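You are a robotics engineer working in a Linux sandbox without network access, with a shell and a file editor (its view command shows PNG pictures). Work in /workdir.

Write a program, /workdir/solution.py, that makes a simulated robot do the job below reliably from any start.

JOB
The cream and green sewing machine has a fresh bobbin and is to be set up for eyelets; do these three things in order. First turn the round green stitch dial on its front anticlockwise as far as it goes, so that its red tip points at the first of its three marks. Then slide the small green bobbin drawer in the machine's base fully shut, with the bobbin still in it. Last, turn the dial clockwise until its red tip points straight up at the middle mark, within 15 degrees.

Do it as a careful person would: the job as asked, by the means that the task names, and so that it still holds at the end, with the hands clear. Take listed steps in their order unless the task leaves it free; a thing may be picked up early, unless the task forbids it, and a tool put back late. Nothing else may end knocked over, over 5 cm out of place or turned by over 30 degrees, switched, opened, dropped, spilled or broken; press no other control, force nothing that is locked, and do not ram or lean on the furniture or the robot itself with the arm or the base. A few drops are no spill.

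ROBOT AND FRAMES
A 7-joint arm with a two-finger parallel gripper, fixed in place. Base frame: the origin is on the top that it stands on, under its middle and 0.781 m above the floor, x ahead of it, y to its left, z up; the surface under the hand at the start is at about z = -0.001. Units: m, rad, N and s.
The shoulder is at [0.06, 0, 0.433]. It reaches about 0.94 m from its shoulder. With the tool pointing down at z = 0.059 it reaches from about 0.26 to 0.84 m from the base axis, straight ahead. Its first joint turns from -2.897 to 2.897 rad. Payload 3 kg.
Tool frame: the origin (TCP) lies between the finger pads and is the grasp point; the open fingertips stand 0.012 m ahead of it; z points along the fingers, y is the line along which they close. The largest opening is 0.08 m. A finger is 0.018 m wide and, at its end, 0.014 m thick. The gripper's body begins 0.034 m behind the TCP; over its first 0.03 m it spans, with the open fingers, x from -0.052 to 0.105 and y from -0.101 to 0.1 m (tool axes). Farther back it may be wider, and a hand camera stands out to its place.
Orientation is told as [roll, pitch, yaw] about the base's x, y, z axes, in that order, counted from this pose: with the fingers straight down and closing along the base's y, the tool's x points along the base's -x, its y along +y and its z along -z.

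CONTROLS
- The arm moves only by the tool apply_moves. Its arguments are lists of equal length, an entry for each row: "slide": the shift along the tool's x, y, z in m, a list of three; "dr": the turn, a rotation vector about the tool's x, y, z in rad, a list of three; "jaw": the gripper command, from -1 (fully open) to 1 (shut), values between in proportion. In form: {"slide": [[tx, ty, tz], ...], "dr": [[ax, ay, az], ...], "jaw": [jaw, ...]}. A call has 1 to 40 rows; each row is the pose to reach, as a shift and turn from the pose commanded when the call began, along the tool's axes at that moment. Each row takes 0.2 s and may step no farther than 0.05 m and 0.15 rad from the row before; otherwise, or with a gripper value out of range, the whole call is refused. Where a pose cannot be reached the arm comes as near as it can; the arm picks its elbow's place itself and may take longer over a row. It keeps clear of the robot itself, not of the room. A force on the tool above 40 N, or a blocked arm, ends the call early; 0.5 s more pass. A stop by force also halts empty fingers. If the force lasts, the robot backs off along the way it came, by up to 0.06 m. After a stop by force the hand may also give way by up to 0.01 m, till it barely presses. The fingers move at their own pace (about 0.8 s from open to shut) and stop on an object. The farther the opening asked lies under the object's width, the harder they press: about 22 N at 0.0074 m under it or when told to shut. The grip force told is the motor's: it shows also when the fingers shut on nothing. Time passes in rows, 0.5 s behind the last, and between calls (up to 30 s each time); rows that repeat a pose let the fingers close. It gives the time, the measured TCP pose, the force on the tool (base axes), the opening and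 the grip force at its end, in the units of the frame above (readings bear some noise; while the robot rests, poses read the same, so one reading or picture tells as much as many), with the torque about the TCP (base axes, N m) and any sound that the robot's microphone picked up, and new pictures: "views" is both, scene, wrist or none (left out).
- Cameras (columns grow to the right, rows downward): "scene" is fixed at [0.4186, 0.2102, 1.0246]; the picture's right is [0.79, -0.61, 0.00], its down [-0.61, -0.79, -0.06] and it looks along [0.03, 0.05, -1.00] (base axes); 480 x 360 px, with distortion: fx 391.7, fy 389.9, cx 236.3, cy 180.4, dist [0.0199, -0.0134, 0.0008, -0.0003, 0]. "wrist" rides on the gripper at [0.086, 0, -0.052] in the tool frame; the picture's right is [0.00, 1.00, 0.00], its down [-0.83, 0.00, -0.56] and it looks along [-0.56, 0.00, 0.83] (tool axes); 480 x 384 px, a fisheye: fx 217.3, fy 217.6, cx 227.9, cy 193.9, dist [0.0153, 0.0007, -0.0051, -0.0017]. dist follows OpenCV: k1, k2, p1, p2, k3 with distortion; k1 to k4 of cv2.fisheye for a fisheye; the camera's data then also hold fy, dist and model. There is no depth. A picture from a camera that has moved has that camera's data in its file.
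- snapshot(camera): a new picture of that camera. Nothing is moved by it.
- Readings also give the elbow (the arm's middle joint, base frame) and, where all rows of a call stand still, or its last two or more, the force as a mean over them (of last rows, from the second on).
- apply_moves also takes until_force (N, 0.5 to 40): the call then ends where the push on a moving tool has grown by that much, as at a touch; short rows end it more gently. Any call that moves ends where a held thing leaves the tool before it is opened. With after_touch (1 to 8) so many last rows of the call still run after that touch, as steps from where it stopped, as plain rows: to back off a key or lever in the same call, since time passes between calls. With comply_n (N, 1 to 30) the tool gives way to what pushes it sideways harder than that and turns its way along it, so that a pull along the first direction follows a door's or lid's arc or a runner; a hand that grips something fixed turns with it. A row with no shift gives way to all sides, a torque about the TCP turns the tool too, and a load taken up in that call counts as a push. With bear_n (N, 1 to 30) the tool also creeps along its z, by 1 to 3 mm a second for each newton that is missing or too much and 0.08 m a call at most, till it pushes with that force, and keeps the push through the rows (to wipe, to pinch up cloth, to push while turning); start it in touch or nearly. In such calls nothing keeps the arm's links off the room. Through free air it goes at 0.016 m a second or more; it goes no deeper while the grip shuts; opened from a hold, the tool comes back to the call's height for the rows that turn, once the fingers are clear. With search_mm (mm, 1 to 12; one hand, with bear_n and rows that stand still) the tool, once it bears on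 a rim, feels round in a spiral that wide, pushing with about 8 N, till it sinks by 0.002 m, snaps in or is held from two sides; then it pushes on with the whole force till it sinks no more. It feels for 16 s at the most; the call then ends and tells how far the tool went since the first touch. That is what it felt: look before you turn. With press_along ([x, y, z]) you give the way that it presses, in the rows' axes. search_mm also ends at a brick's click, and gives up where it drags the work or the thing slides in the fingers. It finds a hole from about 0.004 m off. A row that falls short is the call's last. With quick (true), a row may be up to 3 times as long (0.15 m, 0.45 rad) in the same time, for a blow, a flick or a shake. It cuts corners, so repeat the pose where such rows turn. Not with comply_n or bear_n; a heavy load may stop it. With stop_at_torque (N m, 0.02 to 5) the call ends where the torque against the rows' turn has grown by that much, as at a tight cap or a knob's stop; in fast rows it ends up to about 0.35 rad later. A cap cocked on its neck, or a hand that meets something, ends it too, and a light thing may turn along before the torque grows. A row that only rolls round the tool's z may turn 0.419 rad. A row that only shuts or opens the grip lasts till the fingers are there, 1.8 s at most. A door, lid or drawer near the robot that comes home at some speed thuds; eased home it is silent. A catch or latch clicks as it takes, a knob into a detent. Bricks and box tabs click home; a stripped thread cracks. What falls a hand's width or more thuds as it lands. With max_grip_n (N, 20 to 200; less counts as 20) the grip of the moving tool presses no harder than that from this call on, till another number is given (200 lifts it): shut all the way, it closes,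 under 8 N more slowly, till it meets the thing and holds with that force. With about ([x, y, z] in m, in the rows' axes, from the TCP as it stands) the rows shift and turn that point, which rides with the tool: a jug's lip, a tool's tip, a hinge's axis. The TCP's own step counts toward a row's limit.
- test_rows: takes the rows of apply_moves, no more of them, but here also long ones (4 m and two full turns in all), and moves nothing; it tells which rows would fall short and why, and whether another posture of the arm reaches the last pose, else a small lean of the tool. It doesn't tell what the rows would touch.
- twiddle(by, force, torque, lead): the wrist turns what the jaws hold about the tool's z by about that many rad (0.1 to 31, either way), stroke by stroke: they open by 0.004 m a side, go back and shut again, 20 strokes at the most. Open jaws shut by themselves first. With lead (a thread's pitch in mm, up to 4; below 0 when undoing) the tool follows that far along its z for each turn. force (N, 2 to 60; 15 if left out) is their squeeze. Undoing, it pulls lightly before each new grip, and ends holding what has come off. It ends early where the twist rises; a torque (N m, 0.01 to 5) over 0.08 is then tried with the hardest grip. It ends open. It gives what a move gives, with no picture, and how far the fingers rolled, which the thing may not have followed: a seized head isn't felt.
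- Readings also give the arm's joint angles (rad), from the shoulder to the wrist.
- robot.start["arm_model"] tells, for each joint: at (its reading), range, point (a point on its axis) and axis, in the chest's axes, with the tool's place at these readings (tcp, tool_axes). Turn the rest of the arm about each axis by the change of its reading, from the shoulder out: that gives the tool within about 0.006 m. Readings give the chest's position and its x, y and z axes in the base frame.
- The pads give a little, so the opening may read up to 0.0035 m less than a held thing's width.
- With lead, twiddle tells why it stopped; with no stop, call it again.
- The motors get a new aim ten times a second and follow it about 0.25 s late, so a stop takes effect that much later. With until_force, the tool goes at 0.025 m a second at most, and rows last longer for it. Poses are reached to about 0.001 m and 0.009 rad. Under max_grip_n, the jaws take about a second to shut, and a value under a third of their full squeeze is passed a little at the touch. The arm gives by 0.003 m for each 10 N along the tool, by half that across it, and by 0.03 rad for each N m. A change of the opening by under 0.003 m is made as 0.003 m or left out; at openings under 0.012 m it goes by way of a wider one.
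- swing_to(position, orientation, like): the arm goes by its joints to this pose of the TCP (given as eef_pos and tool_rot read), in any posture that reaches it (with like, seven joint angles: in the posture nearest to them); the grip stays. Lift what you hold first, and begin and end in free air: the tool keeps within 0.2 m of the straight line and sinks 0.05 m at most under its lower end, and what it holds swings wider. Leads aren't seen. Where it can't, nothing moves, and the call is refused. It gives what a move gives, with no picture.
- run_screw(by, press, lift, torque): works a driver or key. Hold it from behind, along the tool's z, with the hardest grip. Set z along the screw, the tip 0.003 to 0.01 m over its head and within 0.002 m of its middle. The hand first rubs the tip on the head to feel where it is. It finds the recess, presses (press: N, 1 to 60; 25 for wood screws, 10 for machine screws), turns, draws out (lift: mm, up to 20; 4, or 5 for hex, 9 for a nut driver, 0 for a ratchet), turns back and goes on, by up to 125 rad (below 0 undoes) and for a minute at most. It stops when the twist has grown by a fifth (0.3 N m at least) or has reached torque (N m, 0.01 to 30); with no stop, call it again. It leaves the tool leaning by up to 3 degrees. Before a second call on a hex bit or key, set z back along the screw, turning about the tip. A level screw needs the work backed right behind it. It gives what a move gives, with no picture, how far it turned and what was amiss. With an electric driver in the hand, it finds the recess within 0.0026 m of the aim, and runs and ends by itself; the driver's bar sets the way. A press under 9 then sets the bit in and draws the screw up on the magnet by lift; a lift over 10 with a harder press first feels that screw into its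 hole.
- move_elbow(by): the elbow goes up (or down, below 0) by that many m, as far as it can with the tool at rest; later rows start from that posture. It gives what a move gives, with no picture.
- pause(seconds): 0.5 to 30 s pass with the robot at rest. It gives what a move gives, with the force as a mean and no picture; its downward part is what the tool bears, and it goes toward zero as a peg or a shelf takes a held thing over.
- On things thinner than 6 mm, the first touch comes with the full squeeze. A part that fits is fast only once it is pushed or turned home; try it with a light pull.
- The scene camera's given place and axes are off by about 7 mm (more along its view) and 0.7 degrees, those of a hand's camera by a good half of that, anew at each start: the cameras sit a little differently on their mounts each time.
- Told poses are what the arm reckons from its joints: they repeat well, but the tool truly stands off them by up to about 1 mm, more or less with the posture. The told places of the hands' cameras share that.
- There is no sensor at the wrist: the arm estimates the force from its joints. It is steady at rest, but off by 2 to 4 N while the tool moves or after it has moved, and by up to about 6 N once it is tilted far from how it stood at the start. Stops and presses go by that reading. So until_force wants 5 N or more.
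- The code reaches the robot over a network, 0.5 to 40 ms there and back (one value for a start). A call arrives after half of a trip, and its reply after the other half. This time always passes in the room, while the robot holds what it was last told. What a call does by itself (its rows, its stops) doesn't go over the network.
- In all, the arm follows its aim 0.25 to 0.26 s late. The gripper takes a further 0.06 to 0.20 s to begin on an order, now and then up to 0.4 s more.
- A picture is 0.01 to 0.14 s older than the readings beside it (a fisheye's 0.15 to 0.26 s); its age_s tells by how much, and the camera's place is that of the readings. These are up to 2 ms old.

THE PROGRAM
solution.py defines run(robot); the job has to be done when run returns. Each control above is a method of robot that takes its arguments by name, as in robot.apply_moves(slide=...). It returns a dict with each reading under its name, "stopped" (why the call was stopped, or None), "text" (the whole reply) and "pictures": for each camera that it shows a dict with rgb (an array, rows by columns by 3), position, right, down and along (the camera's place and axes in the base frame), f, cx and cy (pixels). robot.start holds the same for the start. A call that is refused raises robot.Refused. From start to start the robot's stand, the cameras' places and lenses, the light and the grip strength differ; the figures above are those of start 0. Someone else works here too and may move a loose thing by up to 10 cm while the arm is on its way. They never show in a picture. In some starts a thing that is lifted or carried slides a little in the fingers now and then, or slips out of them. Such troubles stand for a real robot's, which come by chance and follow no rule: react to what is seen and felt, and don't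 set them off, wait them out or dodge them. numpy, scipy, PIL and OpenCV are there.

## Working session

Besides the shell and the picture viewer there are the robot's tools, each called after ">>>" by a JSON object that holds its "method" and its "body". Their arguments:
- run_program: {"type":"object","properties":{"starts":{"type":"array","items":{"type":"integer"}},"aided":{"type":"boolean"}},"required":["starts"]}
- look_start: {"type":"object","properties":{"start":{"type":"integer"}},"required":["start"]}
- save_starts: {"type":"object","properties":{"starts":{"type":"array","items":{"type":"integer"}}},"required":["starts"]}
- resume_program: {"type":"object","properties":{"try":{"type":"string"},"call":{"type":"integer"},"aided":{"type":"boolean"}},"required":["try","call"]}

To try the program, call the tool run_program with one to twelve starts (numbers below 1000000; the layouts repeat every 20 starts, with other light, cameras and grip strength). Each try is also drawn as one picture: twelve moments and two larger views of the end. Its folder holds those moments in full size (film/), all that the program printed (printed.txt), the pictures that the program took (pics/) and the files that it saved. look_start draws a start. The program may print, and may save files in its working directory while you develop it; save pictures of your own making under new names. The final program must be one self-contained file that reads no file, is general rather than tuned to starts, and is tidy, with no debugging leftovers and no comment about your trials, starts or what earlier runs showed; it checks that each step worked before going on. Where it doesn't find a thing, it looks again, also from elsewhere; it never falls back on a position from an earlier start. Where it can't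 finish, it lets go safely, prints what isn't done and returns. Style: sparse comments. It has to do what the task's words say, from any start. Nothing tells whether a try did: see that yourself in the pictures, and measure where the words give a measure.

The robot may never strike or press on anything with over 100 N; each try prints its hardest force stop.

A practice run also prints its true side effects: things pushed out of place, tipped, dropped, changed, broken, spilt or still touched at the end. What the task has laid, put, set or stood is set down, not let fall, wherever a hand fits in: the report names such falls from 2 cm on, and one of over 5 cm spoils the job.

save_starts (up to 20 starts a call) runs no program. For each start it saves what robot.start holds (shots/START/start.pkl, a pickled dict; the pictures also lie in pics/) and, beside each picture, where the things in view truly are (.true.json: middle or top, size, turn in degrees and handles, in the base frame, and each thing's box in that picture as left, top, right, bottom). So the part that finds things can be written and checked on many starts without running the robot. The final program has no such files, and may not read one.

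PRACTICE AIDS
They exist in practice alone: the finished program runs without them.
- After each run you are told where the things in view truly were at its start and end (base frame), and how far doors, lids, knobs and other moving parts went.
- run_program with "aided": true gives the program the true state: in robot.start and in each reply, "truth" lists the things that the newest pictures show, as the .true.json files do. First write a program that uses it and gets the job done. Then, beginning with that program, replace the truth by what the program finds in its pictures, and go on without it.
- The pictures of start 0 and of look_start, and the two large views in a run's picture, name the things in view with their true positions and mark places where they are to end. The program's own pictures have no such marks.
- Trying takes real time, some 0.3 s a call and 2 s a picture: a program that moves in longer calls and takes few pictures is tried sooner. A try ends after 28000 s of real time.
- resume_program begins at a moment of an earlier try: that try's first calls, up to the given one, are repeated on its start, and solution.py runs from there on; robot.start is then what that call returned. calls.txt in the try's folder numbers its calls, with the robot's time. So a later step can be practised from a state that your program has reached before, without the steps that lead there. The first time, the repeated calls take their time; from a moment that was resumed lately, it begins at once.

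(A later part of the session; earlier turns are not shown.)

```bash
cd /workdir && cat main.py && ls runs | tail -20
```

```text
"""Sets the sewing machine up for eyelets: dial to its first mark, drawer shut, dial to the middle mark."""
import itertools

import cv2
import numpy as np
from scipy.optimize import least_squares
from scipy.spatial.transform import Rotation

# Machine frame: origin on the dial's axis, x to the right as seen from the front,
# y into the machine, z up. Dial angles are in degrees, clockwise from straight up.
DIAL_HEIGHT = 0.196
BAR_FRONT = -0.021
BAR_GRIP = -0.0245
TIP_RADIUS = 0.010
FIRST_MARK = -80
DISPLAY = np.array([0, -0.0005, -0.0805])
DISPLAY_HALF = np.array([0.0366, 0, 0.0124])
START_KEY = np.array([-0.18, 0.007, 0.028])
DRAWER_PLATE = np.array([-0.26, -0.035, -0.164])
PLATE_HALF = np.array([0.03, 0.002, 0.02])
DRAWER_KNOB = np.array([-0.26, -0.0605, -0.162])
DRAWER_TRAVEL = 0.06
BOBBIN_TOP = np.array([-0.26, 0, -0.159])

# Surface patches: colour, weight, x span, y span, z span.
TOP_PATCHES = [
    ("cream", 2, (-0.225, -0.09), (0.02, 0.10), (0.085, 0.085)),
    ("cream", 2, (-0.025, 0.05), (0.012, 0.105), (0.085, 0.085)),
    ("cream", 1, (-0.21, 0.05), (-0.028, -0.015), (-0.135, -0.135)),
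    ("green", 3, (-0.295, -0.237), (0.022, 0.095), (0.085, 0.085)),
    ("green", 1, (0.066, 0.08), (0.04, 0.08), (0.07, 0.07)),
    ("other", 1, (-0.20, 0.05), (-0.07, -0.05), (-0.2, -0.2)),
    ("other", 1, (-0.22, 0.05), (0.13, 0.15), (0.08, 0.08)),
]
FRONT_PATCHES = [
    ("cream", 1, (-0.16, 0.04), (0.005, 0.005), (0.03, 0.075)),
    ("cream", 1, (-0.222, -0.2), (0.008, 0.008), (0.025, 0.075)),
    ("cream", 1, (-0.045, 0.045), (0, 0), (-0.06, -0.028)),
    ("cream", 1, (-0.32, 0.05), (-0.028, -0.01), (-0.135, -0.135)),
    ("green", 1, (-0.294, -0.232), (0.008, 0.008), (-0.035, 0.005)),
    ("green", 1, (-0.29, -0.232), (0.012, 0.012), (0.058, 0.08)),
    ("green", 2, (-0.012, 0.012), (-0.01, -0.01), (-0.012, 0.012)),
    ("green", 1, (-0.2, 0.04), (-0.033, -0.033), (-0.19, -0.19)),
    ("red", 1, (-0.188, -0.172), (0.006, 0.006), (0.022, 0.034)),
]
# Log ratios red/green and blue/green of the green paint, relative to the cream paint.
GREEN = np.array([-0.25, -0.01])

GRAIN = 0.0004
POSE_DOUBT = np.array([0.03, 0.03, 0.02, 0.1, 0.02])
MOUNT_DOUBT = np.array([0.003, 0.003, 0.007, 0.007, 0.007, 0.007])

JAW_OPEN, JAW_AJAR, JAW_SHUT = -1.0, 0.3, 1.0


def turn_about(axes, degrees):
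    return Rotation.from_euler(axes, degrees, degrees=True).as_matrix()


def facing(roll=0, pitch=0, yaw=0):
    """Tool axes in the machine frame: fingers toward the front panel, camera on top."""
    return turn_about("yxz", [roll, -pitch, yaw]) @ np.array([[0, 1, 0], [0, 0, 1], [1, 0, 0]])


# The drawer is pushed with the far fingertip of the open hand, which keeps
# the gripper's body clear of both the table and the machine.
PUSH_AXES = turn_about("yz", [5, 6]) @ facing(pitch=48)
PUSH_TIP = PUSH_AXES @ [0.009, -0.047, 0.012]


def dial_view(roll):
    axes = facing(roll)
    return [0, -0.085, -0.02] - 0.04 * axes[:, 0], axes


ABOVE_FRONT = ([0.05, -0.25, 0.21], facing(pitch=90, yaw=-60))
OVERVIEW = ([-0.1, -0.22, 0], facing())
DRAWER_VIEW = ([-0.21, -0.185, -0.1], PUSH_AXES)
# Rolled and tilted views tell the camera's mounting error apart from the machine's place.
SURVEY_VIEWS = [
    ([-0.05, -0.15, -0.02], facing(pitch=42)),
    ([0.02, -0.09, -0.015], facing(roll=-80, yaw=30)),
    ([-0.07, -0.1, -0.05], facing()),
    dial_view(80),
]


class Setback(Exception):
    """Something was not seen or felt as expected."""


def to_base(pose, points):
    """Machine points in the base frame. A pose is x, y, z, yaw, scale; poses may be stacked."""
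    x, y, z = np.moveaxis(np.asarray(points) * pose[..., 4:], -1, 0)
    c, s = np.cos(pose[..., 3]), np.sin(pose[..., 3])
    return pose[..., :3] + np.stack([c * x - s * y, s * x + c * y, z], -1)


def project(picture, points, mount):
    """Pixels of base-frame points; mount is the camera's shift and turn from its told place."""
    axes = np.array([picture["right"], picture["down"], picture["along"]]).T
    local = ((points - picture["position"]) @ axes - mount[:3]) @ Rotation.from_rotvec(mount[3:]).as_matrix()
    x, y, z = np.moveaxis(local, -1, 0)
    k = picture.get("dist", np.zeros(5))
    if picture.get("model") == "fisheye":
        r = np.hypot(x, y) + 1e-12
        t = np.minimum(np.arctan2(r, z), 1.5)
        gain = t * np.polyval([k[3], k[2], k[1], k[0], 1], t * t) / r
        u, v = x * gain, y * gain
    else:
        x, y = np.clip([x, y] / np.maximum(z, 1e-3), -1.2, 1.2)
        r2 = x * x + y * y
        gain = np.polyval([k[4], k[1], k[0], 1], r2)
        u = x * gain + 2 * k[2] * x * y + k[3] * (r2 + 2 * x * x)
        v = y * gain + 2 * k[3] * x * y + k[2] * (r2 + 2 * y * y)
    fx, fy = picture["f"], picture.get("fy", picture["f"])
    return np.stack([fx * u + picture["cx"], fy * v + picture["cy"]], -1)


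def log_colour(picture, blur):
    return np.log(cv2.GaussianBlur(np.asarray(picture["rgb"], np.float32), (0, 0), blur) + 6)


class ColourMatch:
    """Scores machine poses from 0 to 1 by how well a picture shows the patches' colours."""

    def __init__(self, picture, patches):
        self.picture = picture
        colour = log_colour(picture, 1.0)
        self.chroma = colour[..., [0, 2]] - colour[..., [1]]
        points, kinds, weights = [], [], []
        for kind, weight, *spans in patches:
            grid = list(itertools.product(*[np.unique(np.linspace(*span, 5)) for span in spans]))
            points += grid
            kinds += [kind] * len(grid)
            weights += [weight / len(grid)] * len(grid)
        self.points, self.kinds = np.array(points), np.array(kinds)
        self.weights = np.array(weights) / sum(weights)

    def score(self, poses):
        if len(poses) > 2000:
            return np.concatenate([self.score(poses[i:i + 2000]) for i in range(0, len(poses), 2000)])
        pixels = np.rint(project(self.picture, to_base(poses[:, None], self.points), np.zeros(6))).astype(int)
        inside = np.clip(pixels, 0, np.array(self.chroma.shape[1::-1]) - 1)
        chroma = self.chroma[inside[..., 1], inside[..., 0]]
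        paint = np.median(chroma[:, self.kinds == "cream"], axis=1, keepdims=True)
        chroma = chroma - np.clip(paint, [-0.12, -0.35], [0.3, 0.08])
        cream = np.exp(-(chroma ** 2).sum(-1) / 0.11 ** 2)
        green = np.exp(-((chroma - GREEN) ** 2).sum(-1) / 0.14 ** 2)
        fits = {"cream": cream, "green": green, "other": 1 - np.maximum(cream, green),
                "red": np.clip(chroma[..., 0] / 0.4, 0, 1)}
        fit = sum(value * (self.kinds == kind) for kind, value in fits.items())
        return np.where((inside == pixels).all(-1), fit, 0.35) @ self.weights

    def search(self, centre, reach, swing, step):
        """The best pose within reach (m) and swing (rad) of centre, and its score."""
        def around(pose, shifts, turns):
            return pose + np.array(list(itertools.product(shifts, shifts, [0], turns, [0])))

        def polish(pose):
            for size in step * np.array([0.5, 0.35, 0.2, 0.1]):
                poses = around(pose, size * np.arange(-2, 3), 6 * size * np.arange(-2, 3))
                scores = self.score(poses)
                pose = poses[scores.argmax()]
            return pose, scores.max()

        grid = around(centre, np.arange(-reach, reach + step / 2, step), np.arange(-swing, swing + step, 6 * step))
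        return max(map(polish, grid[np.argsort(-self.score(grid))[:20]]), key=lambda found: found[1])


def plane(half_width, half_height):
    nx, nz = round(half_width / GRAIN), round(half_height / GRAIN)
    x, z = np.meshgrid(GRAIN * np.arange(-nx, nx + 1), GRAIN * np.arange(-nz, nz + 1))
    return np.stack([x, 0 * x, z], -1)


def filled(depth):
    return np.clip(0.5 + depth / 0.001, 0, 1).astype(np.float32)


def box(points, half_width, half_height):
    return filled(np.minimum(half_width - abs(points[..., 0]), half_height - abs(points[..., 2])))


def display_pattern(points):
    w, _, h = DISPLAY_HALF
    return 0.65 * box(points, w - 0.001, h - 0.001) - box(points, w + 0.001, h + 0.001)


def tip_place(angle):
    return turn_about("y", angle) @ [0, BAR_FRONT, TIP_RADIUS]


class CloseUp:
    """Finds parts of the machine in a wrist picture, near where a pose expects them."""

    def __init__(self, picture, pose, mount):
        self.picture, self.pose, self.mount = picture, pose, mount
        colour = log_colour(picture, 0.7)
        self.light = np.exp(colour.mean(-1))
        self.red = colour[..., 0] - colour[..., 1]

    def pixels(self, points):
        return project(self.picture, to_base(self.pose, points), self.mount)

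    def sample(self, channel, grid):
        pixels = self.pixels(grid).astype(np.float32)
        return cv2.remap(channel, pixels, None, cv2.INTER_CUBIC, borderMode=cv2.BORDER_REPLICATE)

    def match(self, channel, place, pattern, reach, blur=GRAIN, tilt=0):
        """Where a pattern lies in its plane through place, and the correlation there."""
        lie = turn_about("x", tilt)
        half = (np.array(pattern.shape[::-1]) - 1) / 2 * GRAIN
        flat = self.sample(channel, place + plane(*(half + reach)) @ lie.T)
        flat, pattern = (cv2.GaussianBlur(image, (0, 0), blur / GRAIN) for image in (flat, pattern))
        scores = cv2.matchTemplate(flat, pattern, cv2.TM_CCOEFF_NORMED)
        scores = cv2.resize(scores, None, fx=5, fy=5, interpolation=cv2.INTER_CUBIC)
        _, score, _, peak = cv2.minMaxLoc(scores)
        x, z = (peak - (np.array(scores.shape[::-1]) - 1) / 2) * GRAIN / 5
        return place + lie @ [x, 0, z], score

    def tip(self):
        """The dial's angle and the place of its red tip, or None."""
        panel = float(np.median(self.sample(self.red, DISPLAY / 2 + plane(0.03, 0.01))))
        red = self.red - panel
        red = np.maximum(red, 0.2 * red)
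        window = plane(0.011, 0.011)

        def attempt(angle):
            pattern = box(window @ turn_about("y", angle), 0.0012, 0.007)
            return (angle, *self.match(red, tip_place(angle), pattern, 0.006))

        angle = 0
        for offsets in (range(-100, 101, 10), range(-7, 8)):
            angle, place, score = max([attempt(angle + offset) for offset in offsets], key=lambda found: found[2])
        return (angle, place) if score > 0.7 else None

    def marks(self, reach, with_tip):
        """Pairs of expected and seen places: the display's corners, the red key and the red tip."""
        found = [(START_KEY, *self.match(self.red, START_KEY, box(plane(0.017, 0.013), 0.011, 0.009), reach))]
        middle, score = self.match(self.light, DISPLAY, display_pattern(plane(0.045, 0.021)), reach, blur=0.002)
        if score > 0.55:
            for signs in itertools.product((-1, 1), (0,), (-1, 1)):
                corner = DISPLAY_HALF * signs
                pattern = display_pattern(corner + plane(0.008, 0.008))
                found.append((DISPLAY + corner, *self.match(self.light, middle + corner, pattern, 0.007)))
        marks = [(point, place) for point, place, score in found if score > 0.7]
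        tip = with_tip and self.tip()
        return marks + [(tip_place(tip[0]), tip[1])] if tip else marks

    def drawer(self):
        """Sideways offset and opening of the drawer's green plate, or None."""
        w, t, h = PLATE_HALF
        sides, openings = np.meshgrid(np.arange(-0.02, 0.0201, 0.0005), np.arange(-0.015, 0.09, 0.0005))
        middles = DRAWER_PLATE + np.stack([sides, -openings, 0 * sides], -1)

        def contrast(start, end, outward):
            steps = [self.sample(self.red, middles + point + outward) - self.sample(self.red, middles + point - outward)
                     for point in np.linspace(start, end, 16)]
            return np.clip(steps, -0.3, 0.3).mean(0)

        edges = np.array([contrast([-w, 0, -h / 2], [-w, 0, h], [-0.002, 0, 0]),
                          contrast([w, 0, -h / 2], [w, 0, h], [0.002, 0, 0]),
                          contrast([-w, t, h], [w, t, h], [0, 0.002, 0.002])])
        scores = edges.mean(0) * (edges.min(0) > 0.06)
        if scores.max() < 0.1:
            return None
        # The empty slot behind an open drawer is green too, so the foremost outline counts.
        scores *= openings > openings[scores >= 0.1].max() - 0.012
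        best = scores.argmax()
        return sides.flat[best], openings.flat[best]

    def shows_bobbin(self, opening):
        radius = np.linalg.norm(plane(0.007, 0.007), axis=-1)
        _, score = self.match(self.light, BOBBIN_TOP - [0, opening, 0], filled(radius - 0.0025), 0.008, tilt=90)
        return score > 0.6


def adjust(pictures, pose, mount):
    """Fits the machine's pose and the camera's mounting error to the marks in wrist pictures."""
    prior, state = np.r_[pose, np.zeros(6)], np.r_[pose, mount]
    doubt = np.r_[POSE_DOUBT, MOUNT_DOUBT]

    def misses(state):
        return np.ravel([project(picture, to_base(state[:5], point), state[5:]) - pixel
                         for picture, point, pixel in seen])

    for reach, fine in ((0.024, False), (0.012, False), (0.008, True)):
        seen = []
        for picture in pictures:
            view = CloseUp(picture, state[:5], state[5:])
            near = np.linalg.norm(picture["position"] - state[:3]) < 0.22
            seen += [(picture, point, view.pixels(place)) for point, place in view.marks(reach, fine and near)]
        if len(seen) < 3.5 * len(pictures):
            raise Setback("the machine's front was not recognised")
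        state = least_squares(lambda s: np.r_[misses(s) / 0.5, (s - prior) / doubt], state,
                              x_scale=doubt, loss="soft_l1", f_scale=2).x
    if np.percentile(abs(misses(state)), 90) > 2:
        raise Setback("the pictures disagree on where the machine is")
    return state[:5], state[5:]


class Arm:
    """Straight moves to base-frame poses. Rows count from the commanded pose, which is tracked here."""

    def __init__(self, robot):
        self.robot, self.jaw = robot, JAW_OPEN
        self.read(robot.start)
        self.aim, self.aim_axes = self.position, self.axes

    def read(self, reply):
        self.position = np.array(reply["eef_pos"])
        self.axes = Rotation.from_euler("xyz", reply["tool_rot"]).as_matrix() @ np.diag([-1, 1, -1])
        self.width = reply["grip_width"]

    def move(self, position, axes, step=0.03, turn=0.12, rest=0, trust=0.0, **options):
        """Returns why the move was stopped, or None. trust pulls the tracked pose toward the measured one."""
        while True:
            shift = self.aim_axes.T @ (position - self.aim)
            twist = Rotation.from_matrix(self.aim_axes.T @ axes).as_rotvec()
            count = int(max(np.linalg.norm(shift) / step, np.linalg.norm(twist) / turn)) + 1
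            parts = np.minimum(np.arange(1, count + rest + 1) / count, 1)[:40, None]
            reply = self.robot.apply_moves(slide=(parts * shift).tolist(), dr=(parts * twist).tolist(),
                                           jaw=[self.jaw] * len(parts), **options)
            self.read(reply)
            if reply["stopped"]:
                self.aim, self.aim_axes = self.position, self.axes
                return reply["stopped"]
            aim = self.aim + self.aim_axes @ (parts[-1] * shift)
            aim_axes = self.aim_axes @ Rotation.from_rotvec(parts[-1] * twist).as_matrix()
            lag = Rotation.from_matrix(aim_axes.T @ self.axes).as_rotvec()
            self.aim = aim + trust * (self.position - aim)
            self.aim_axes = aim_axes @ Rotation.from_rotvec(trust * lag).as_matrix()
            if count + rest <= 40:
                return None

    def travel(self, position, axes, **options):
        stopped = self.move(position, axes, trust=0.3, **options)
        if stopped or np.linalg.norm(self.position - position) > 0.01:
            self.aim, self.aim_axes = self.position, self.axes
            raise Setback(f"the hand did not get where it was sent ({stopped or 'fell short'})")

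    def set_jaw(self, jaw):
        self.jaw = jaw
        self.move(self.aim, self.aim_axes, max_grip_n=30)

    def picture(self, camera):
        return self.robot.snapshot(camera=camera)["pictures"][camera]


class Job:
    def __init__(self, robot):
        self.arm = Arm(robot)
        self.pose, self.mount = None, np.zeros(6)
        self.in_front = self.located = False
        self.push_force = 10

    def heading(self):
        return turn_about("z", np.degrees(self.pose[3]))

    def placed(self, point, axes):
        return to_base(self.pose, point), self.heading() @ axes

    def hand(self):
        """The TCP's place in the machine frame, and the hand's roll as a dial angle."""
        up = self.heading().T @ self.arm.axes[:, 0]
        place = self.heading().T @ (self.arm.position - self.pose[:3]) / self.pose[4]
        return place, np.degrees(np.arctan2(up[0], up[2]))

    def look(self, point, axes):
        self.arm.jaw = JAW_OPEN
        self.arm.travel(*self.placed(point, axes), rest=2)
        return self.arm.picture("wrist")

    def close_up(self, point, axes):
        return CloseUp(self.look(point, axes), self.pose, self.mount)

    def spot_from_above(self):
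        """Rough pose of the machine; the hand swings aside and looks too while it is not clearly seen."""
        arm = self.arm
        bearing, axes = np.degrees(np.arctan2(arm.position[1], arm.position[0])), arm.axes
        anywhere = np.array([0.2, 0, DIAL_HEIGHT, 0, 1])
        for swing in (None, 0, 35, -35):
            cameras = ["scene"]
            if swing is not None:
                arm.travel(np.r_[arm.aim[:2], 0.48], arm.aim_axes)
                arm.travel(turn_about("z", bearing + swing) @ [0.42, 0, 0.48], turn_about("z", swing) @ axes, rest=2)
                cameras.append("wrist")
            for camera in cameras:
                pose, score = ColourMatch(arm.picture(camera), TOP_PATCHES).search(anywhere, 0.81, np.pi, 0.03)
                if score > 0.64:
                    return pose
        raise Setback("the sewing machine was not found")

    def spot_from_front(self):
        picture = self.look(*OVERVIEW)
        pose, score = ColourMatch(picture, FRONT_PATCHES).search(self.pose, 0.135, 0.54, 0.015)
        return (picture, pose) if score > 0.62 else None

    def locate(self):
        arm = self.arm
        found = self.in_front and self.spot_from_front()
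        if not found:
            if self.in_front:
                arm.travel(*self.placed(*ABOVE_FRONT))
                self.in_front = False
            self.pose = self.spot_from_above()
            position, axes = self.placed(*ABOVE_FRONT)
            if arm.position[2] < position[2]:
                arm.travel(np.r_[arm.aim[:2], position[2]], arm.aim_axes)
            arm.travel(position, axes)
            self.in_front = True
            found = self.spot_from_front()
        if not found:
            raise Setback("the machine's front was not found")
        overview, pose = found
        self.pose, _ = adjust([overview], pose, self.mount)
        pictures = [overview] + [self.look(*view) for view in SURVEY_VIEWS]
        self.pose, self.mount = adjust(pictures, self.pose, self.mount)
        self.located = True

    def read_dial(self, roll):
        """The dial's angle, from a picture that also confirms the machine's place."""
        view = self.close_up(*dial_view(roll))
        offsets = [np.linalg.norm(place - point) for point, place in view.marks(0.008, False)]
        if len(offsets) < 3 or np.median(offsets) > 0.0025:
            raise Setback("the machine is no longer where it was seen")
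        tip = view.tip()
        if tip is None:
            raise Setback("the dial's red tip was not seen")
        return tip[0]

    def grip_dial(self, angle):
        """Takes the dial by its bar and returns the TCP's place on the dial's axis."""
        arm, axes, grip = self.arm, facing(angle), np.array([0, BAR_GRIP, 0])
        arm.jaw = JAW_AJAR
        arm.travel(*self.placed(grip - [0, 0.03, 0], axes), step=0.015, rest=1)
        if arm.move(*self.placed(grip, axes), step=0.004, until_force=8):
            grip[1] = self.hand()[0][1] - 0.002
            if grip[1] < BAR_GRIP - 0.005:
                raise Setback("the fingers met something in front of the dial")
            arm.move(*self.placed(grip, axes))
        arm.set_jaw(JAW_SHUT)
        if not 0.006 < arm.width < 0.014:
            raise Setback("the fingers did not close on the dial's bar")
        return grip

    def let_go(self):
        """Eases the grip and draws the hand straight back from the machine."""
        if self.arm.jaw == JAW_SHUT:
            self.arm.set_jaw(JAW_AJAR)
        if self.in_front:
            self.arm.move(self.arm.aim + self.heading() @ [0, -0.04, 0], self.arm.aim_axes, step=0.015)

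    def dial_to_first_mark(self):
        arm = self.arm
        angle = self.read_dial(self.hand()[1])
        grip = self.grip_dial(angle)
        bar = arm.width
        stopped = arm.move(*self.placed(grip, facing(min(angle, FIRST_MARK + 10))), turn=0.1, stop_at_torque=1.0)
        if not stopped:
            stopped = arm.move(*self.placed(grip, facing(FIRST_MARK - 9)), turn=0.02, stop_at_torque=0.5)
        # At the stop either the torque rises or the bar pries the light grip apart.
        at_stop = stopped or arm.width > bar + 0.0008
        self.let_go()
        angle = self.read_dial(FIRST_MARK / 2)
        if not at_stop or angle > FIRST_MARK + 3:
            raise Setback(f"the dial's stop was not reached; it stands at {angle} degrees")

    def read_drawer(self):
        view = self.close_up(*DRAWER_VIEW)
        found = view.drawer()
        if found is None or abs(found[0]) > 0.008 or not -0.008 < found[1] < DRAWER_TRAVEL + 0.01:
            raise Setback("the drawer was not seen in its place")
        return view, *found

    def shut_drawer(self):
        arm = self.arm
        view, side, opening = self.read_drawer()
        if opening > 0.045 and not view.shows_bobbin(opening):
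            print("The bobbin could not be made out in the drawer.")

        def pushing(gap):
            return self.placed(DRAWER_KNOB + [side, -gap, 0] - PUSH_TIP / self.pose[4], PUSH_AXES)

        arm.travel(*pushing(opening + 0.018), step=0.015)
        arm.move(*pushing(0.005), step=0.004, until_force=self.push_force + 6)
        pressed = arm.move(*pushing(-0.013), step=0.0005, until_force=self.push_force)
        gap = DRAWER_KNOB[1] - PUSH_TIP[1] - self.hand()[0][1]
        self.let_go()
        _, _, opening = self.read_drawer()
        if not pressed or gap > 0.006 or opening > 0.004:
            self.push_force = min(self.push_force + 6, 26)
            raise Setback("the drawer did not go home")

    def dial_to_middle_mark(self):
        angle = self.read_dial(FIRST_MARK / 2)
        if abs(angle) > 5:
            grip = self.grip_dial(angle)
            self.arm.move(*self.placed(grip, facing()), turn=0.08, stop_at_torque=1.0)
            self.let_go()
            angle = self.read_dial(0)
        if abs(angle) > 7:
            raise Setback(f"the dial stands {angle} degrees off the middle mark")

    def withdraw(self):
        self.arm.travel(*self.placed(*OVERVIEW))


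def run(robot):
    job = Job(robot)
    steps = [
        (job.dial_to_first_mark, "turn the dial to its first mark"),
        (job.shut_drawer, "shut the bobbin drawer"),
        (job.dial_to_middle_mark, "turn the dial to its middle mark"),
        (job.withdraw, "move the hand clear"),
    ]
    for index, (step, _) in enumerate(steps):
        for _ in range(5):
            try:
                if not job.located:
                    job.locate()
                step()
                break
            except (Setback, robot.Refused) as reason:
                print(f"Setback: {reason}")
                job.located = False
                job.let_go()
        else:
            print("Not done: " + "; ".join(name for _, name in steps[index:]))
            return
    print("Done: the drawer is shut and the dial points at the middle mark.")
002_start0
002_start9
004_start2
004_start9
005_start1
005_start15
005_start18
005_start20
005_start29
005_start6
006_start17
006_start21
006_start4
006_start6
```

```bash
cd /workdir && cat dev.py && cat runs/006_start6/log.txt
```

```text
import pickle
_run=run; LOG=[]; PICS=[]; J=[]
np.set_printoptions(precision=2,suppress=True,linewidth=250)
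def _frame(T):
    di=[x for x in T if 'dial' in x['name']][0]; dr=[x for x in T if 'drawer' in x['name']][0]
    o=np.array(di['pivot']); v=np.array(dr['centre'])-o
    yaw=np.arctan2(v[1],v[0])-np.arctan2(-0.026-dr['now'],-0.26)
    return o,turn_about('z',np.degrees(yaw)),yaw
def _wrap(cls,name,fmt):
    f=getattr(cls,name)
    def g(s,*a,**k):
        r=f(s,*a,**k); LOG.append(name+' '+fmt(s,r)); return r
    setattr(cls,name,g)
class Spy:
    def __init__(s,r): s.r=r; s.start=r.start; s.Refused=r.Refused; s.o,s.M,s.yaw=_frame(r.start['truth'])
    def apply_moves(s,**k):
        r=s.r.apply_moves(**k); M=s.M
        LOG.append(' '.join(map(str,('  mv',r['t'],1e3*M.T@(r['eef_pos']-s.o),(M.T@r['ft_force']).round(1),(M.T@r['moment']),r['grip_width'],r['grip_force'],r.get('heard'),np.array(r['joint angles']),(r['stopped'] or '')[:60]))))
        return r
    def snapshot(s,camera):
        r=s.r.snapshot(camera=camera); j=J[0]; PICS.append((camera,r,j.pose,j.mount,j.located)); return r
def run(robot):
    sp=Spy(robot)
    _wrap(Job,'__init__',lambda s,r:str(J.append(s)))
    _wrap(ColourMatch,'search',lambda s,r:f'{r[1]:.2f} {1e3*sp.M.T@(r[0][:3]-sp.o)}')
    _wrap(Job,'locate',lambda s,r:f'{1e3*sp.M.T@(s.pose[:3]-sp.o)} {np.degrees((s.pose[3]-sp.yaw+np.pi)%(2*np.pi)-np.pi):.2f} {s.pose[4]:.3f} {1e3*s.mount}')
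    _wrap(Job,'read_dial',lambda s,r:str(r))
    _wrap(CloseUp,'drawer',lambda s,r:str(r and 1e3*np.array(r)))
    try: _run(sp)
    finally:
        pickle.dump((robot.start,PICS),open('log.pkl','wb')); open('log.txt','w').write('\n'.join(LOG)+'\n')
__init__ None
search 0.81 [ 5.66  4.47 -1.  ]
  mv 5.0 [  62.16 -244.22  209.1 ] [-0.7 -1.1  1.8] [ 0.01 -0.04  0.03] 0.08 0.0 None [ 0.04 -0.37 -0.09  2.53 -0.04  0.98 -0.49] 
  mv 9.1 [ -88.5  -218.05   -1.  ] [-0.9 -3.4  3.3] [-0.09 -0.06 -0.1 ] 0.08 0.0 None [ 0.33  0.89 -0.06  1.75 -1.25  1.7  -0.49] 
search 0.86 [-2.95 -0.74 -1.  ]
  mv 12.1 [ -47.55 -156.89  -12.6 ] [-2.2 -2.1  0.8] [ 0.3  -0.29 -0.19] 0.08 0.0 None [-0.03  0.48  0.01  2.16 -1.13  0.97 -0.62] 
  mv 16.0 [ 22.63 -96.1   -8.3 ] [-1.4 -2.2  1. ] [-0.12  0.03 -0.35] 0.08 0.1 None [ 0.21  0.58 -0.16  2.5  -1.95  1.46 -1.43] 
  mv 19.5 [ -68.18 -107.17  -43.  ] [-1.1 -2.9  1.8] [ 0.14  0.11 -0.15] 0.08 0.0 None [ 0.11  0.91 -0.03  1.86 -1.42  1.61 -0.37] 
  mv 22.8 [-37.25 -91.16 -19.5 ] [-1.2 -3.2  2.4] [-0.13  0.03 -0.21] 0.08 0.0 None [ 0.14  0.8  -0.09  2.01 -1.42  1.56  1.06] 
locate [-0.54  0.11  0.36] -0.00 0.993 [-2.   -0.27 11.76 -4.54  5.52  5.41]
  mv 24.6 [-39.81 -84.34 -26.7 ] [-1.  -3.8  2.6] [-0.28 -0.02 -0.23] 0.08 0.1 None [ 0.13  0.82 -0.09  1.99 -1.41  1.56  1.06] 
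read_dial 81
  mv 26.2 [ -0.75 -53.33   0.7 ] [-2.4 -3.9  2.9] [-0.08  0.09 -0.25] 0.0283 0.0 None [ 0.11  0.69 -0.13  2.17 -1.46  1.51  1.12] 
  mv 28.3 [ -0.61 -23.72   0.2 ] [-1.5 -4.4  3.5] [-0.31 -0.08 -0.25] 0.0283 0.1 None [ 0.08  0.69 -0.16  2.17 -1.51  1.48  1.12] 
  mv 29.4 [ -0.51 -23.72   0.3 ] [-1.3 -4.5  4.3] [-0.26 -0.33 -0.26] 0.0099 20.0 None [ 0.08  0.69 -0.16  2.17 -1.51  1.48  1.11] 
  mv 35.4 [ -0.61 -23.72   0.3 ] [-2.1 -5.   3.1] [-0.13 -0.08 -0.11] 0.0099 19.9 click [ 0.06  0.69 -0.14  2.16 -1.51  1.49 -1.52] 
  mv 38.1 [ -0.61 -23.72   0.3 ] [-0.4 -4.5  2.3] [-0.05  0.35 -0.08] 0.0099 20.6 click [ 0.06  0.69 -0.14  2.16 -1.51  1.49 -1.69] stopped in row 12: the torque grew by the amount asked; the 
  mv 39.0 [ -0.61 -23.72   0.2 ] [-1.  -4.1  2.5] [-0.14  0.09 -0.03] 0.0278 0.0 None [ 0.06  0.69 -0.14  2.16 -1.51  1.49 -1.7 ] 
  mv 40.1 [ -0.53 -63.64   0.1 ] [-1.1 -1.9  2. ] [ 0.08  0.16 -0.19] 0.0278 0.1 None [ 0.11  0.69 -0.1   2.16 -1.45  1.54 -1.71] 
  mv 42.2 [ 25.34 -84.85 -49.8 ] [-1.2 -3.3  3.6] [ 0.04  0.03 -0.2 ] 0.08 0.1 None [ 0.16  0.8  -0.1   2.15 -1.39  1.53 -0.91] 
read_dial -81
  mv 45.2 [-209.13 -183.65 -100.  ] [ 1.  -2.5  2.1] [0.12 0.22 0.06] 0.08 0.1 None [-0.1   0.96  0.1   1.53 -1.15  0.91 -0.74] 
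drawer [-2. 60.]
  mv 46.8 [-212.22 -147.48 -161.4 ] [-0.8 -2.2  1.1] [ 0.22 -0.2  -0.16] 0.08 0.0 None [-0.12  1.12  0.05  1.42 -1.18  0.84 -0.73] 
  mv 51.1 [-211.76  -76.72 -162.9 ] [ 0.2 -6.5 -0.9] [ 0.4  -0.12  0.17] 0.08 0.0 None [-0.22  1.13  0.03  1.41 -1.23  0.77 -0.77] 
  mv 57.7 [-211.82  -71.01 -162.9 ] [-1.1 -3.4  1.1] [ 0.08 -0.1  -0.02] 0.08 0.1 None [-0.23  1.13  0.02  1.42 -1.24  0.74 -0.78] stopped in row 31: the force on the tool changed by as much 
  mv 58.8 [-211.35 -109.39 -163.5 ] [-0.   0.1  1. ] [ 0.21 -0.06 -0.04] 0.08 0.0 None [-0.17  1.13  0.04  1.42 -1.21  0.81 -0.75] 
  mv 60.6 [-210.57 -183.16  -99.9 ] [-1.3 -1.5  0.7] [-0.05 -0.19 -0.11] 0.08 0.1 None [-0.09  0.97  0.1   1.52 -1.13  0.93 -0.74] 
drawer [-1.  -0.5]
  mv 63.6 [ 24.68 -87.91 -49.2 ] [-2.2 -3.1  2.8] [-0.3   0.1  -0.09] 0.08 0.0 None [ 0.16  0.81 -0.1   2.14 -1.37  1.55 -0.91] 
read_dial -80
  mv 65.5 [ -0.4  -56.51   0.5 ] [-0.2 -2.7  1.8] [-0.03 -0.06  0.01] 0.0278 0.0 None [ 0.12  0.69 -0.13  2.15 -1.44  1.53 -1.7 ] 
  mv 67.7 [  0.35 -25.75   0.3 ] [-0.3 -3.7  2.2] [-0.16 -0.18 -0.1 ] 0.0278 0.1 None [ 0.06  0.69 -0.14  2.16 -1.5   1.5  -1.7 ] 
  mv 68.8 [  0.35 -25.75   0.  ] [-1.5 -3.8  2.6] [-0.16 -0.05 -0.18] 0.0099 20.6 None [ 0.06  0.69 -0.14  2.17 -1.51  1.5  -1.69] 
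  mv 72.9 [ -0.54 -25.93  -0.8 ] [-5.3 -3.1 -1.4] [-0.22  0.    0.03] 0.0099 19.9 click [ 0.09  0.7  -0.17  2.16 -1.49  1.48 -0.29] 
  mv 74.4 [ -0.54 -25.93  -0.7 ] [-1.3 -4.   1.9] [-0.03  0.04 -0.11] 0.0278 0.0 None [ 0.09  0.7  -0.17  2.16 -1.49  1.48 -0.29] 
  mv 75.5 [ -0.13 -66.12   0.6 ] [-0.9 -1.2  1.9] [-0.06  0.2  -0.03] 0.0278 0.1 None [ 0.14  0.69 -0.13  2.16 -1.43  1.52 -0.3 ] 
  mv 77.0 [ -0.42 -86.31 -58.6 ] [-1.5 -3.8  2.8] [-0.29  0.07 -0.16] 0.08 0.0 None [ 0.16  0.86 -0.11  2.05 -1.38  1.54 -0.25] 
read_dial 1
  mv 78.9 [-100.43 -219.5    -0.1 ] [-1.1 -2.6  1.6] [-0.05  0.16 -0.09] 0.08 0.0 None [ 0.3   0.92 -0.03  1.68 -1.25  1.74 -0.52] 
```

```bash
cd /workdir && for s in 4 17 21; do echo == $s; cut -c1-190 runs/006_start$s/log.txt | sed -E 's/\[ ?-?[0-9.]+ +-?[0-9.]+ +-?[0-9.]+ +-?[0-9.]+ +-?[0-9.]+ +-?[0-9.]+ +-?[0-9.]+ *\]//' ; done
```

```text
== 4
__init__ None
search 0.77 [-0.42 -8.5   2.  ]
  mv 4.7 [177.99 132.71 212.4 ] [-0.4 -0.9 -1. ] [ 0.1   0.11 -0.1 ] 0.0801 0.1 None  
  mv 8.1 [  55.16 -257.44  212.3 ] [-0.4 -0.4 -0.3] [-0.01  0.15 -0.16] 0.0801 0.1 None  
  mv 12.2 [ -95.16 -231.09    2.1 ] [ 0.4 -1.3 -0.9] [ 0.11 -0.18 -0.01] 0.0801 0.0 None  
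search 0.89 [-3.89 -0.13  2.  ]
  mv 15.2 [ -54.83 -149.01  -18.9 ] [-0.8 -1.4 -2.3] [ 0.32 -0.01 -0.33] 0.0801 0.1 None  
  mv 19.2 [ 15.18 -89.34 -14.2 ] [ 1.1 -2.4 -1.5] [ 0.27 -0.1   0.03] 0.0801 0.0 None  
  mv 22.8 [-74.77 -99.16 -48.8 ] [ 1.5 -0.4 -1.6] [ 0.33 -0.05 -0.03] 0.0801 0.0 None  
  mv 26.1 [-43.73 -83.83 -25.5 ] [ 0.4 -1.3 -1. ] [ 0.18 -0.14 -0.21] 0.0801 0.0 None  
locate [ 0.07 -0.23  0.02] -0.24 0.993 [ 2.79 -1.    0.83 -7.45  7.89 -1.16]
  mv 28.0 [-38.97 -84.3  -26.9 ] [ 0.1 -0.2  0. ] [ 0.06 -0.13 -0.28] 0.0801 0.1 None  
read_dial 79
  mv 29.6 [ -0.23 -53.99   0.1 ] [-0.5 -1.1 -1.4] [ 0.2  -0.2  -0.17] 0.0276 0.1 None  
  mv 31.8 [ -0.1  -24.41  -0.1 ] [-0.4 -1.9 -0.5] [ 0.14 -0.13 -0.3 ] 0.0276 0.1 None  
  mv 32.7 [ -0.24 -24.42   0.2 ] [-0.7 -1.9  0.2] [ 0.2  -0.09 -0.32] 0.0099 30.2 None  
  mv 38.6 [  0.19 -24.4    0.1 ] [ 0.9 -1.2 -1.2] [ 0.24 -0.1  -0.04] 0.0099 30.1 click  
  mv 41.5 [  0.11 -24.33   0.1 ] [ 0.2 -1.  -0.3] [-0.   -0.13 -0.16] 0.0099 29.7 click  stopped in row 12: the torque grew by the amount asked; th
  mv 42.4 [  0.11 -24.33   0.1 ] [ 0.2 -1.1 -0.7] [ 0.1  -0.24 -0.1 ] 0.0278 0.0 None  
  mv 43.6 [ -0.09 -64.67  -0.3 ] [ 0.9  0.4 -0.9] [ 0.13 -0.19 -0.08] 0.0278 0.1 None  
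  mv 45.7 [ 25.35 -84.75 -50.3 ] [ 0.6 -0.8 -0.9] [ 0.15 -0.12 -0.04] 0.0801 0.0 None  
read_dial -80
  mv 48.8 [-208.98 -183.14  -99.5 ] [ 1.4 -1.2 -2.2] [0.29 0.1  0.05] 0.0801 0.2 None  
drawer [-2.  59.5]
  mv 50.5 [-211.94 -145.74 -162.6 ] [ 0.7 -0.5 -1.6] [ 0.21  0.16 -0.07] 0.0801 0.0 None  
  mv 54.6 [-211.78  -77.04 -162.6 ] [ 0.1 -6.  -1.1] [ 0.2   0.14 -0.02] 0.0801 0.0 None  
  mv 60.9 [-212.98  -70.85 -162.2 ] [-0.1 -2.6 -0.4] [ 0.14 -0.04 -0.06] 0.0801 0.1 None  stopped in row 29: the force on the tool changed by as mu
  mv 62.1 [-214.26 -110.44 -162.4 ] [-0.4 -1.8 -0.6] [ 0.17 -0.08 -0.17] 0.0801 0.0 None  
  mv 63.8 [-211.81 -183.24  -99.9 ] [-0.1 -2.2 -2.2] [ 0.36  0.08 -0.25] 0.0801 0.0 None  
drawer [-1.5 -0.5]
  mv 66.9 [ 24.56 -88.39 -48.9 ] [-0.2 -0.8 -0.5] [ 0.07 -0.11 -0.11] 0.0801 0.1 None  
read_dial -81
  mv 68.9 [ -0.35 -56.75   1.  ] [ 0.2 -1.1 -2. ] [ 0.41 -0.06 -0.14] 0.0283 0.0 None  
  mv 71.1 [  0.12 -26.53   0.5 ] [ 0.4 -2.2 -1.2] [ 0.26 -0.1  -0.12] 0.0283 0.0 None  
  mv 72.2 [ -0.32 -26.26  -0.1 ] [ 0.6  0.4 -0.6] [ 0.19  0.39 -0.01] 0.0099 29.8 None  
  mv 77.1 [ -0.18 -26.25   0.  ] [-1.2 -0.4 -3.9] [ 0.08 -0.16 -0.22] 0.0099 30.5 click  
  mv 79.0 [  0.11 -26.24   0.8 ] [ 0.5 -1.3 -0.9] [ 0.24 -0.06 -0.1 ] 0.0278 0.0 None  
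  mv 80.1 [ -0.39 -66.17   1.1 ] [ 0.2 -0.3 -0.2] [ 0.07  0.1  -0.19] 0.0278 0.1 None  
  mv 81.7 [ -0.43 -85.98 -59.2 ] [ 0.5 -0.5 -1.6] [ 0.35 -0.2  -0.1 ] 0.0801 0.0 None  
read_dial -1
  mv 83.5 [-101.15 -219.2     0.6 ] [ 1.4 -0.4 -0.9] [ 0.15 -0.13 -0.07] 0.0801 0.0 None  
== 17
__init__ None
search 0.74 [-2.59 -3.97  1.  ]
  mv 6.9 [  54.28 -253.09  211.3 ] [0.6 0.6 1.1] [0.04 0.11 0.16] 0.0801 0.1 None  
  mv 11.0 [ -96.36 -227.34    1.3 ] [ 2.2 -3.6 -0.2] [0.12 0.09 0.33] 0.0801 0.0 None  
search 0.83 [-0.81  2.23  1.  ]
  mv 13.9 [ -50.77 -139.74  -27.4 ] [ 0.1 -4.4 -0.2] [ 0.38 -0.    0.15] 0.0801 0.0 None  
  mv 17.9 [ 18.7  -79.93 -22.5 ] [ 1.  -2.8  1.1] [0.01 0.01 0.15] 0.0801 0.1 None  
  mv 21.4 [-70.93 -90.11 -58.  ] [ 2.4 -4.3  0. ] [0.05 0.08 0.46] 0.0801 0.1 None  
  mv 24.7 [-40.29 -74.82 -34.8 ] [ 0.3 -3.2 -0.3] [0.13 0.05 0.  ] 0.0801 0.1 None  
locate [0.46 0.12 0.05] 0.07 0.993 [  0.16  -1.97 -13.05  -1.94   3.8   -0.  ]
  mv 26.4 [-38.46 -83.72 -27.1 ] [ 1.1 -1.9 -0.6] [0.08 0.1  0.08] 0.0801 0.1 None  
read_dial 81
  mv 28.0 [  0.76 -53.18   0.2 ] [ 0.6 -3.8 -0.7] [ 0.08 -0.    0.04] 0.0276 0.0 None  
  mv 30.1 [  0.55 -23.83  -0.6 ] [ 1.8 -5.6 -1. ] [ 0.21 -0.05  0.33] 0.0276 0.0 None  
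  mv 31.2 [  0.77 -23.79   0.2 ] [ 1.4 -4.9 -1.6] [ 0.26 -0.36  0.23] 0.0098 21.3 None  
  mv 37.2 [ -0.46 -24.     0.4 ] [-1.2 -1.7 -0.5] [-0.02 -0.02  0.13] 0.0098 21.0 click  
  mv 40.5 [ -0.26 -24.1    0.2 ] [ 2.2 -3.7  1.3] [-0.11  0.31  0.28] 0.0101 20.9 click  stopped in row 13: the torque grew by the amount asked; th
  mv 41.4 [ -0.18 -24.03   0.1 ] [ 2.3 -3.9  1.1] [-0.14  0.06  0.28] 0.0283 0.0 None  
  mv 42.5 [ -0.12 -63.97   0.4 ] [ 1.1 -1.7  0.5] [-0.04  0.13  0.21] 0.0283 0.0 None  
  mv 44.8 [ 26.43 -83.87 -50.2 ] [ 1.8 -2.9  1.4] [-0.01  0.07  0.36] 0.0794 0.0 None  
read_dial -81
  mv 47.8 [-207.5  -183.47  -99.2 ] [ 0.6 -3.7  1. ] [0.55 0.12 0.1 ] 0.0794 0.1 None  
drawer [-2.5 54.5]
  mv 49.6 [-211.03 -142.07 -162.9 ] [ 0.4 -4.5  1.8] [ 0.56  0.2  -0.19] 0.0794 0.1 None  
  mv 53.5 [-211.46  -74.84 -162.3 ] [ 0. -6.  1.] [0.46 0.08 0.09] 0.0798 0.3 None  
  mv 59.1 [-212.04  -71.21 -161.2 ] [ 0.2 -6.6  0.3] [ 0.41 -0.02  0.23] 0.0798 0.1 None  stopped in row 25: the force on the tool changed by as mu
  mv 60.2 [-212.76 -110.49 -160.8 ] [ 0.4 -2.7  0.6] [0.32 0.31 0.06] 0.0794 0.1 None  
  mv 61.9 [-209.31 -183.76  -99.  ] [ 0.  -2.4 -1.1] [ 0.43  0.3  -0.09] 0.0794 0.1 None  
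drawer [-2.  -2.5]
  mv 64.9 [ 25.94 -86.94 -50.3 ] [ 0.9 -3.2 -0.3] [-0.11  0.13  0.21] 0.0794 0.1 None  
read_dial -80
  mv 66.9 [  0.75 -55.1    0.1 ] [ 1.9 -4.  -0.4] [ 0.16 -0.12  0.35] 0.028 0.0 None  
  mv 69.0 [  0.84 -25.65  -0.7 ] [ 1.3 -4.8 -0.4] [ 0.11 -0.22  0.19] 0.028 0.1 None  
  mv 70.2 [  0.98 -25.66  -0.1 ] [ 2.1 -4.9  1.9] [ 0.17 -0.21  0.23] 0.0098 21.3 None  
  mv 74.3 [  0.19 -25.78  -0.8 ] [-2.1 -4.5  0.3] [-0.07  0.11  0.06] 0.0098 21.0 click  
  mv 75.2 [  0.81 -25.29   0.4 ] [ 0.6 -3.8  0.1] [-0.   -0.04 -0.01] 0.028 0.1 None  
  mv 76.3 [  0.84 -65.5   -0.6 ] [ 1.9 -0.9 -0.1] [0.05 0.09 0.31] 0.028 0.1 None  
  mv 77.8 [  0.92 -85.37 -60.3 ] [ 0.7 -2.9  1.9] [-0.19  0.19  0.22] 0.0801 0.0 None  
read_dial -1
  mv 79.6 [ -99.09 -219.41   -0.4 ] [ 1.  -2.4  0.7] [0.11 0.09 0.13] 0.0801 0.0 None  
== 21
__init__ None
search 0.93 [-7.78 -2.83 -1.  ]
  mv 7.8 [  41.76 -253.51  208.8 ] [-0.9  0.9  1.6] [-0.09 -0.04 -0.05] 0.08 0.0 None  
  mv 11.9 [-108.07 -223.23   -0.8 ] [ 0.2 -0.1  1.9] [ 0.31 -0.49 -0.12] 0.08 0.1 None  
search 0.87 [ 1.65  1.61 -1.  ]
  mv 14.8 [ -47.21 -150.66  -18.1 ] [-0.5  0.1  2.6] [ 0.03 -0.15 -0.11] 0.08 0.0 None  
  mv 18.8 [ 23.07 -89.65 -13.7 ] [-2.3 -0.6  2.8] [ 0.24 -0.46 -0.44] 0.08 0.0 None  
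  mv 22.3 [-67.57 -99.99 -49.  ] [0.2 0.4 2.4] [ 0.37 -0.5  -0.23] 0.08 0.0 None  
  mv 25.6 [-36.44 -84.85 -26.  ] [-0.3 -0.5  3.4] [ 0.   -0.41 -0.26] 0.08 0.0 None  
locate [-1.1  -0.56 -0.23] -0.11 0.992 [-3.68  2.79  2.64  5.08  5.27 -0.62]
  mv 27.4 [-39.59 -85.37 -26.8 ] [-0.4  0.3  3.2] [ 0.11 -0.32 -0.29] 0.08 0.1 None  
read_dial 80
  mv 28.9 [ -0.98 -54.82  -0.7 ] [0.8 1.  4.1] [ 0.03 -0.39 -0.08] 0.0278 0.1 None  
  mv 31.0 [ -1.26 -24.68   0.3 ] [1.3 1.5 2.5] [ 0.13 -0.55 -0.14] 0.0278 0.1 None  
  mv 32.5 [ -1.04 -24.5   -0.6 ] [0.9 1.3 2.7] [ 0.12 -0.48 -0.12] 0.0099 21.1 None  
  mv 38.5 [ -0.84 -24.52  -0.6 ] [ 0.1 -0.1  2.6] [ 0.27 -0.46 -0.17] 0.0099 21.3 click  
  mv 41.3 [ -1.04 -24.5   -0.5 ] [0.3 1.6 3.3] [ 0.1   0.02 -0.09] 0.0099 20.6 click  stopped in row 12: the torque grew by the amount asked; the 
  mv 42.2 [ -1.04 -24.5   -0.6 ] [0.5 1.8 3.2] [ 0.14 -0.36 -0.05] 0.0278 0.0 None  
  mv 43.3 [ -1.01 -64.36  -0.3 ] [0.2 1.1 5. ] [-0.03 -0.36 -0.19] 0.0278 0.1 None  
  mv 45.4 [ 24.49 -84.96 -49.9 ] [0.2 1.4 2.7] [ 0.14 -0.37 -0.2 ] 0.08 0.0 None  
read_dial -80
  mv 48.4 [-209.32 -183.75 -100.8 ] [ 0.2 -0.1  1.5] [ 0.19  0.03 -0.02] 0.08 0.1 None  
drawer [-2.  55.5]
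  mv 50.0 [-212.35 -142.73 -162.9 ] [-0.5  0.4  3.4] [-0.01 -0.11 -0.08] 0.08 0.1 None  
  mv 53.9 [-212.86  -75.13 -162.5 ] [ 1.1 -2.6  1.1] [ 0.25 -0.13  0.09] 0.08 0.2 None  
  mv 59.4 [-212.75  -71.52 -161.5 ] [-0.  -2.6  0.9] [ 0.1  -0.16 -0.08] 0.08 0.0 None  stopped in row 25: the force on the tool changed by as much
  mv 60.5 [-214.05 -110.56 -160.4 ] [0.  0.3 1.8] [ 0.17 -0.09 -0.08] 0.08 0.1 None  
  mv 62.2 [-211.51 -183.56  -99.1 ] [-0.5  1.8  2.2] [ 0.05 -0.12 -0.08] 0.08 0.0 None  
drawer [-1.5 -1. ]
  mv 65.3 [ 23.86 -86.41 -50.3 ] [0.7 1.  2.9] [ 0.24 -0.34 -0.19] 0.08 0.0 None  
read_dial -79
  mv 67.2 [ -1.04 -55.52   0.  ] [0.4 0.8 4.7] [ 0.09 -0.39 -0.2 ] 0.0284 0.1 None  
  mv 69.3 [ -1.17 -26.    -0.3 ] [0.7 1.2 3.6] [ 0.07 -0.49 -0.22] 0.0284 0.1 None  
  mv 70.5 [ -1.05 -25.81  -0.3 ] [1.  1.2 3.8] [ 0.05 -0.5  -0.21] 0.0099 20.9 None  
  mv 74.6 [ -0.85 -25.82  -0.1 ] [ 0.2 -0.5  3.7] [-0.07 -0.5  -0.22] 0.0099 21.0 click  
  mv 75.5 [ -0.85 -25.82  -0.2 ] [-0.4 -0.7  3.1] [ 0.07 -0.5  -0.28] 0.0278 0.0 None  
  mv 76.6 [ -1.   -65.36  -0.2 ] [ 1.3 -0.6  2.9] [ 0.02 -0.26 -0.15] 0.0278 0.0 None  
  mv 78.1 [ -1.2  -85.92 -59.3 ] [0.2 0.4 3.1] [ 0.19 -0.4  -0.23] 0.0795 0.1 None  
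read_dial 0
  mv 79.8 [-101.23 -218.41   -0.8 ] [0.4 1.9 3.5] [ 0.08 -0.39 -0.15] 0.0795 0.0 None  
```

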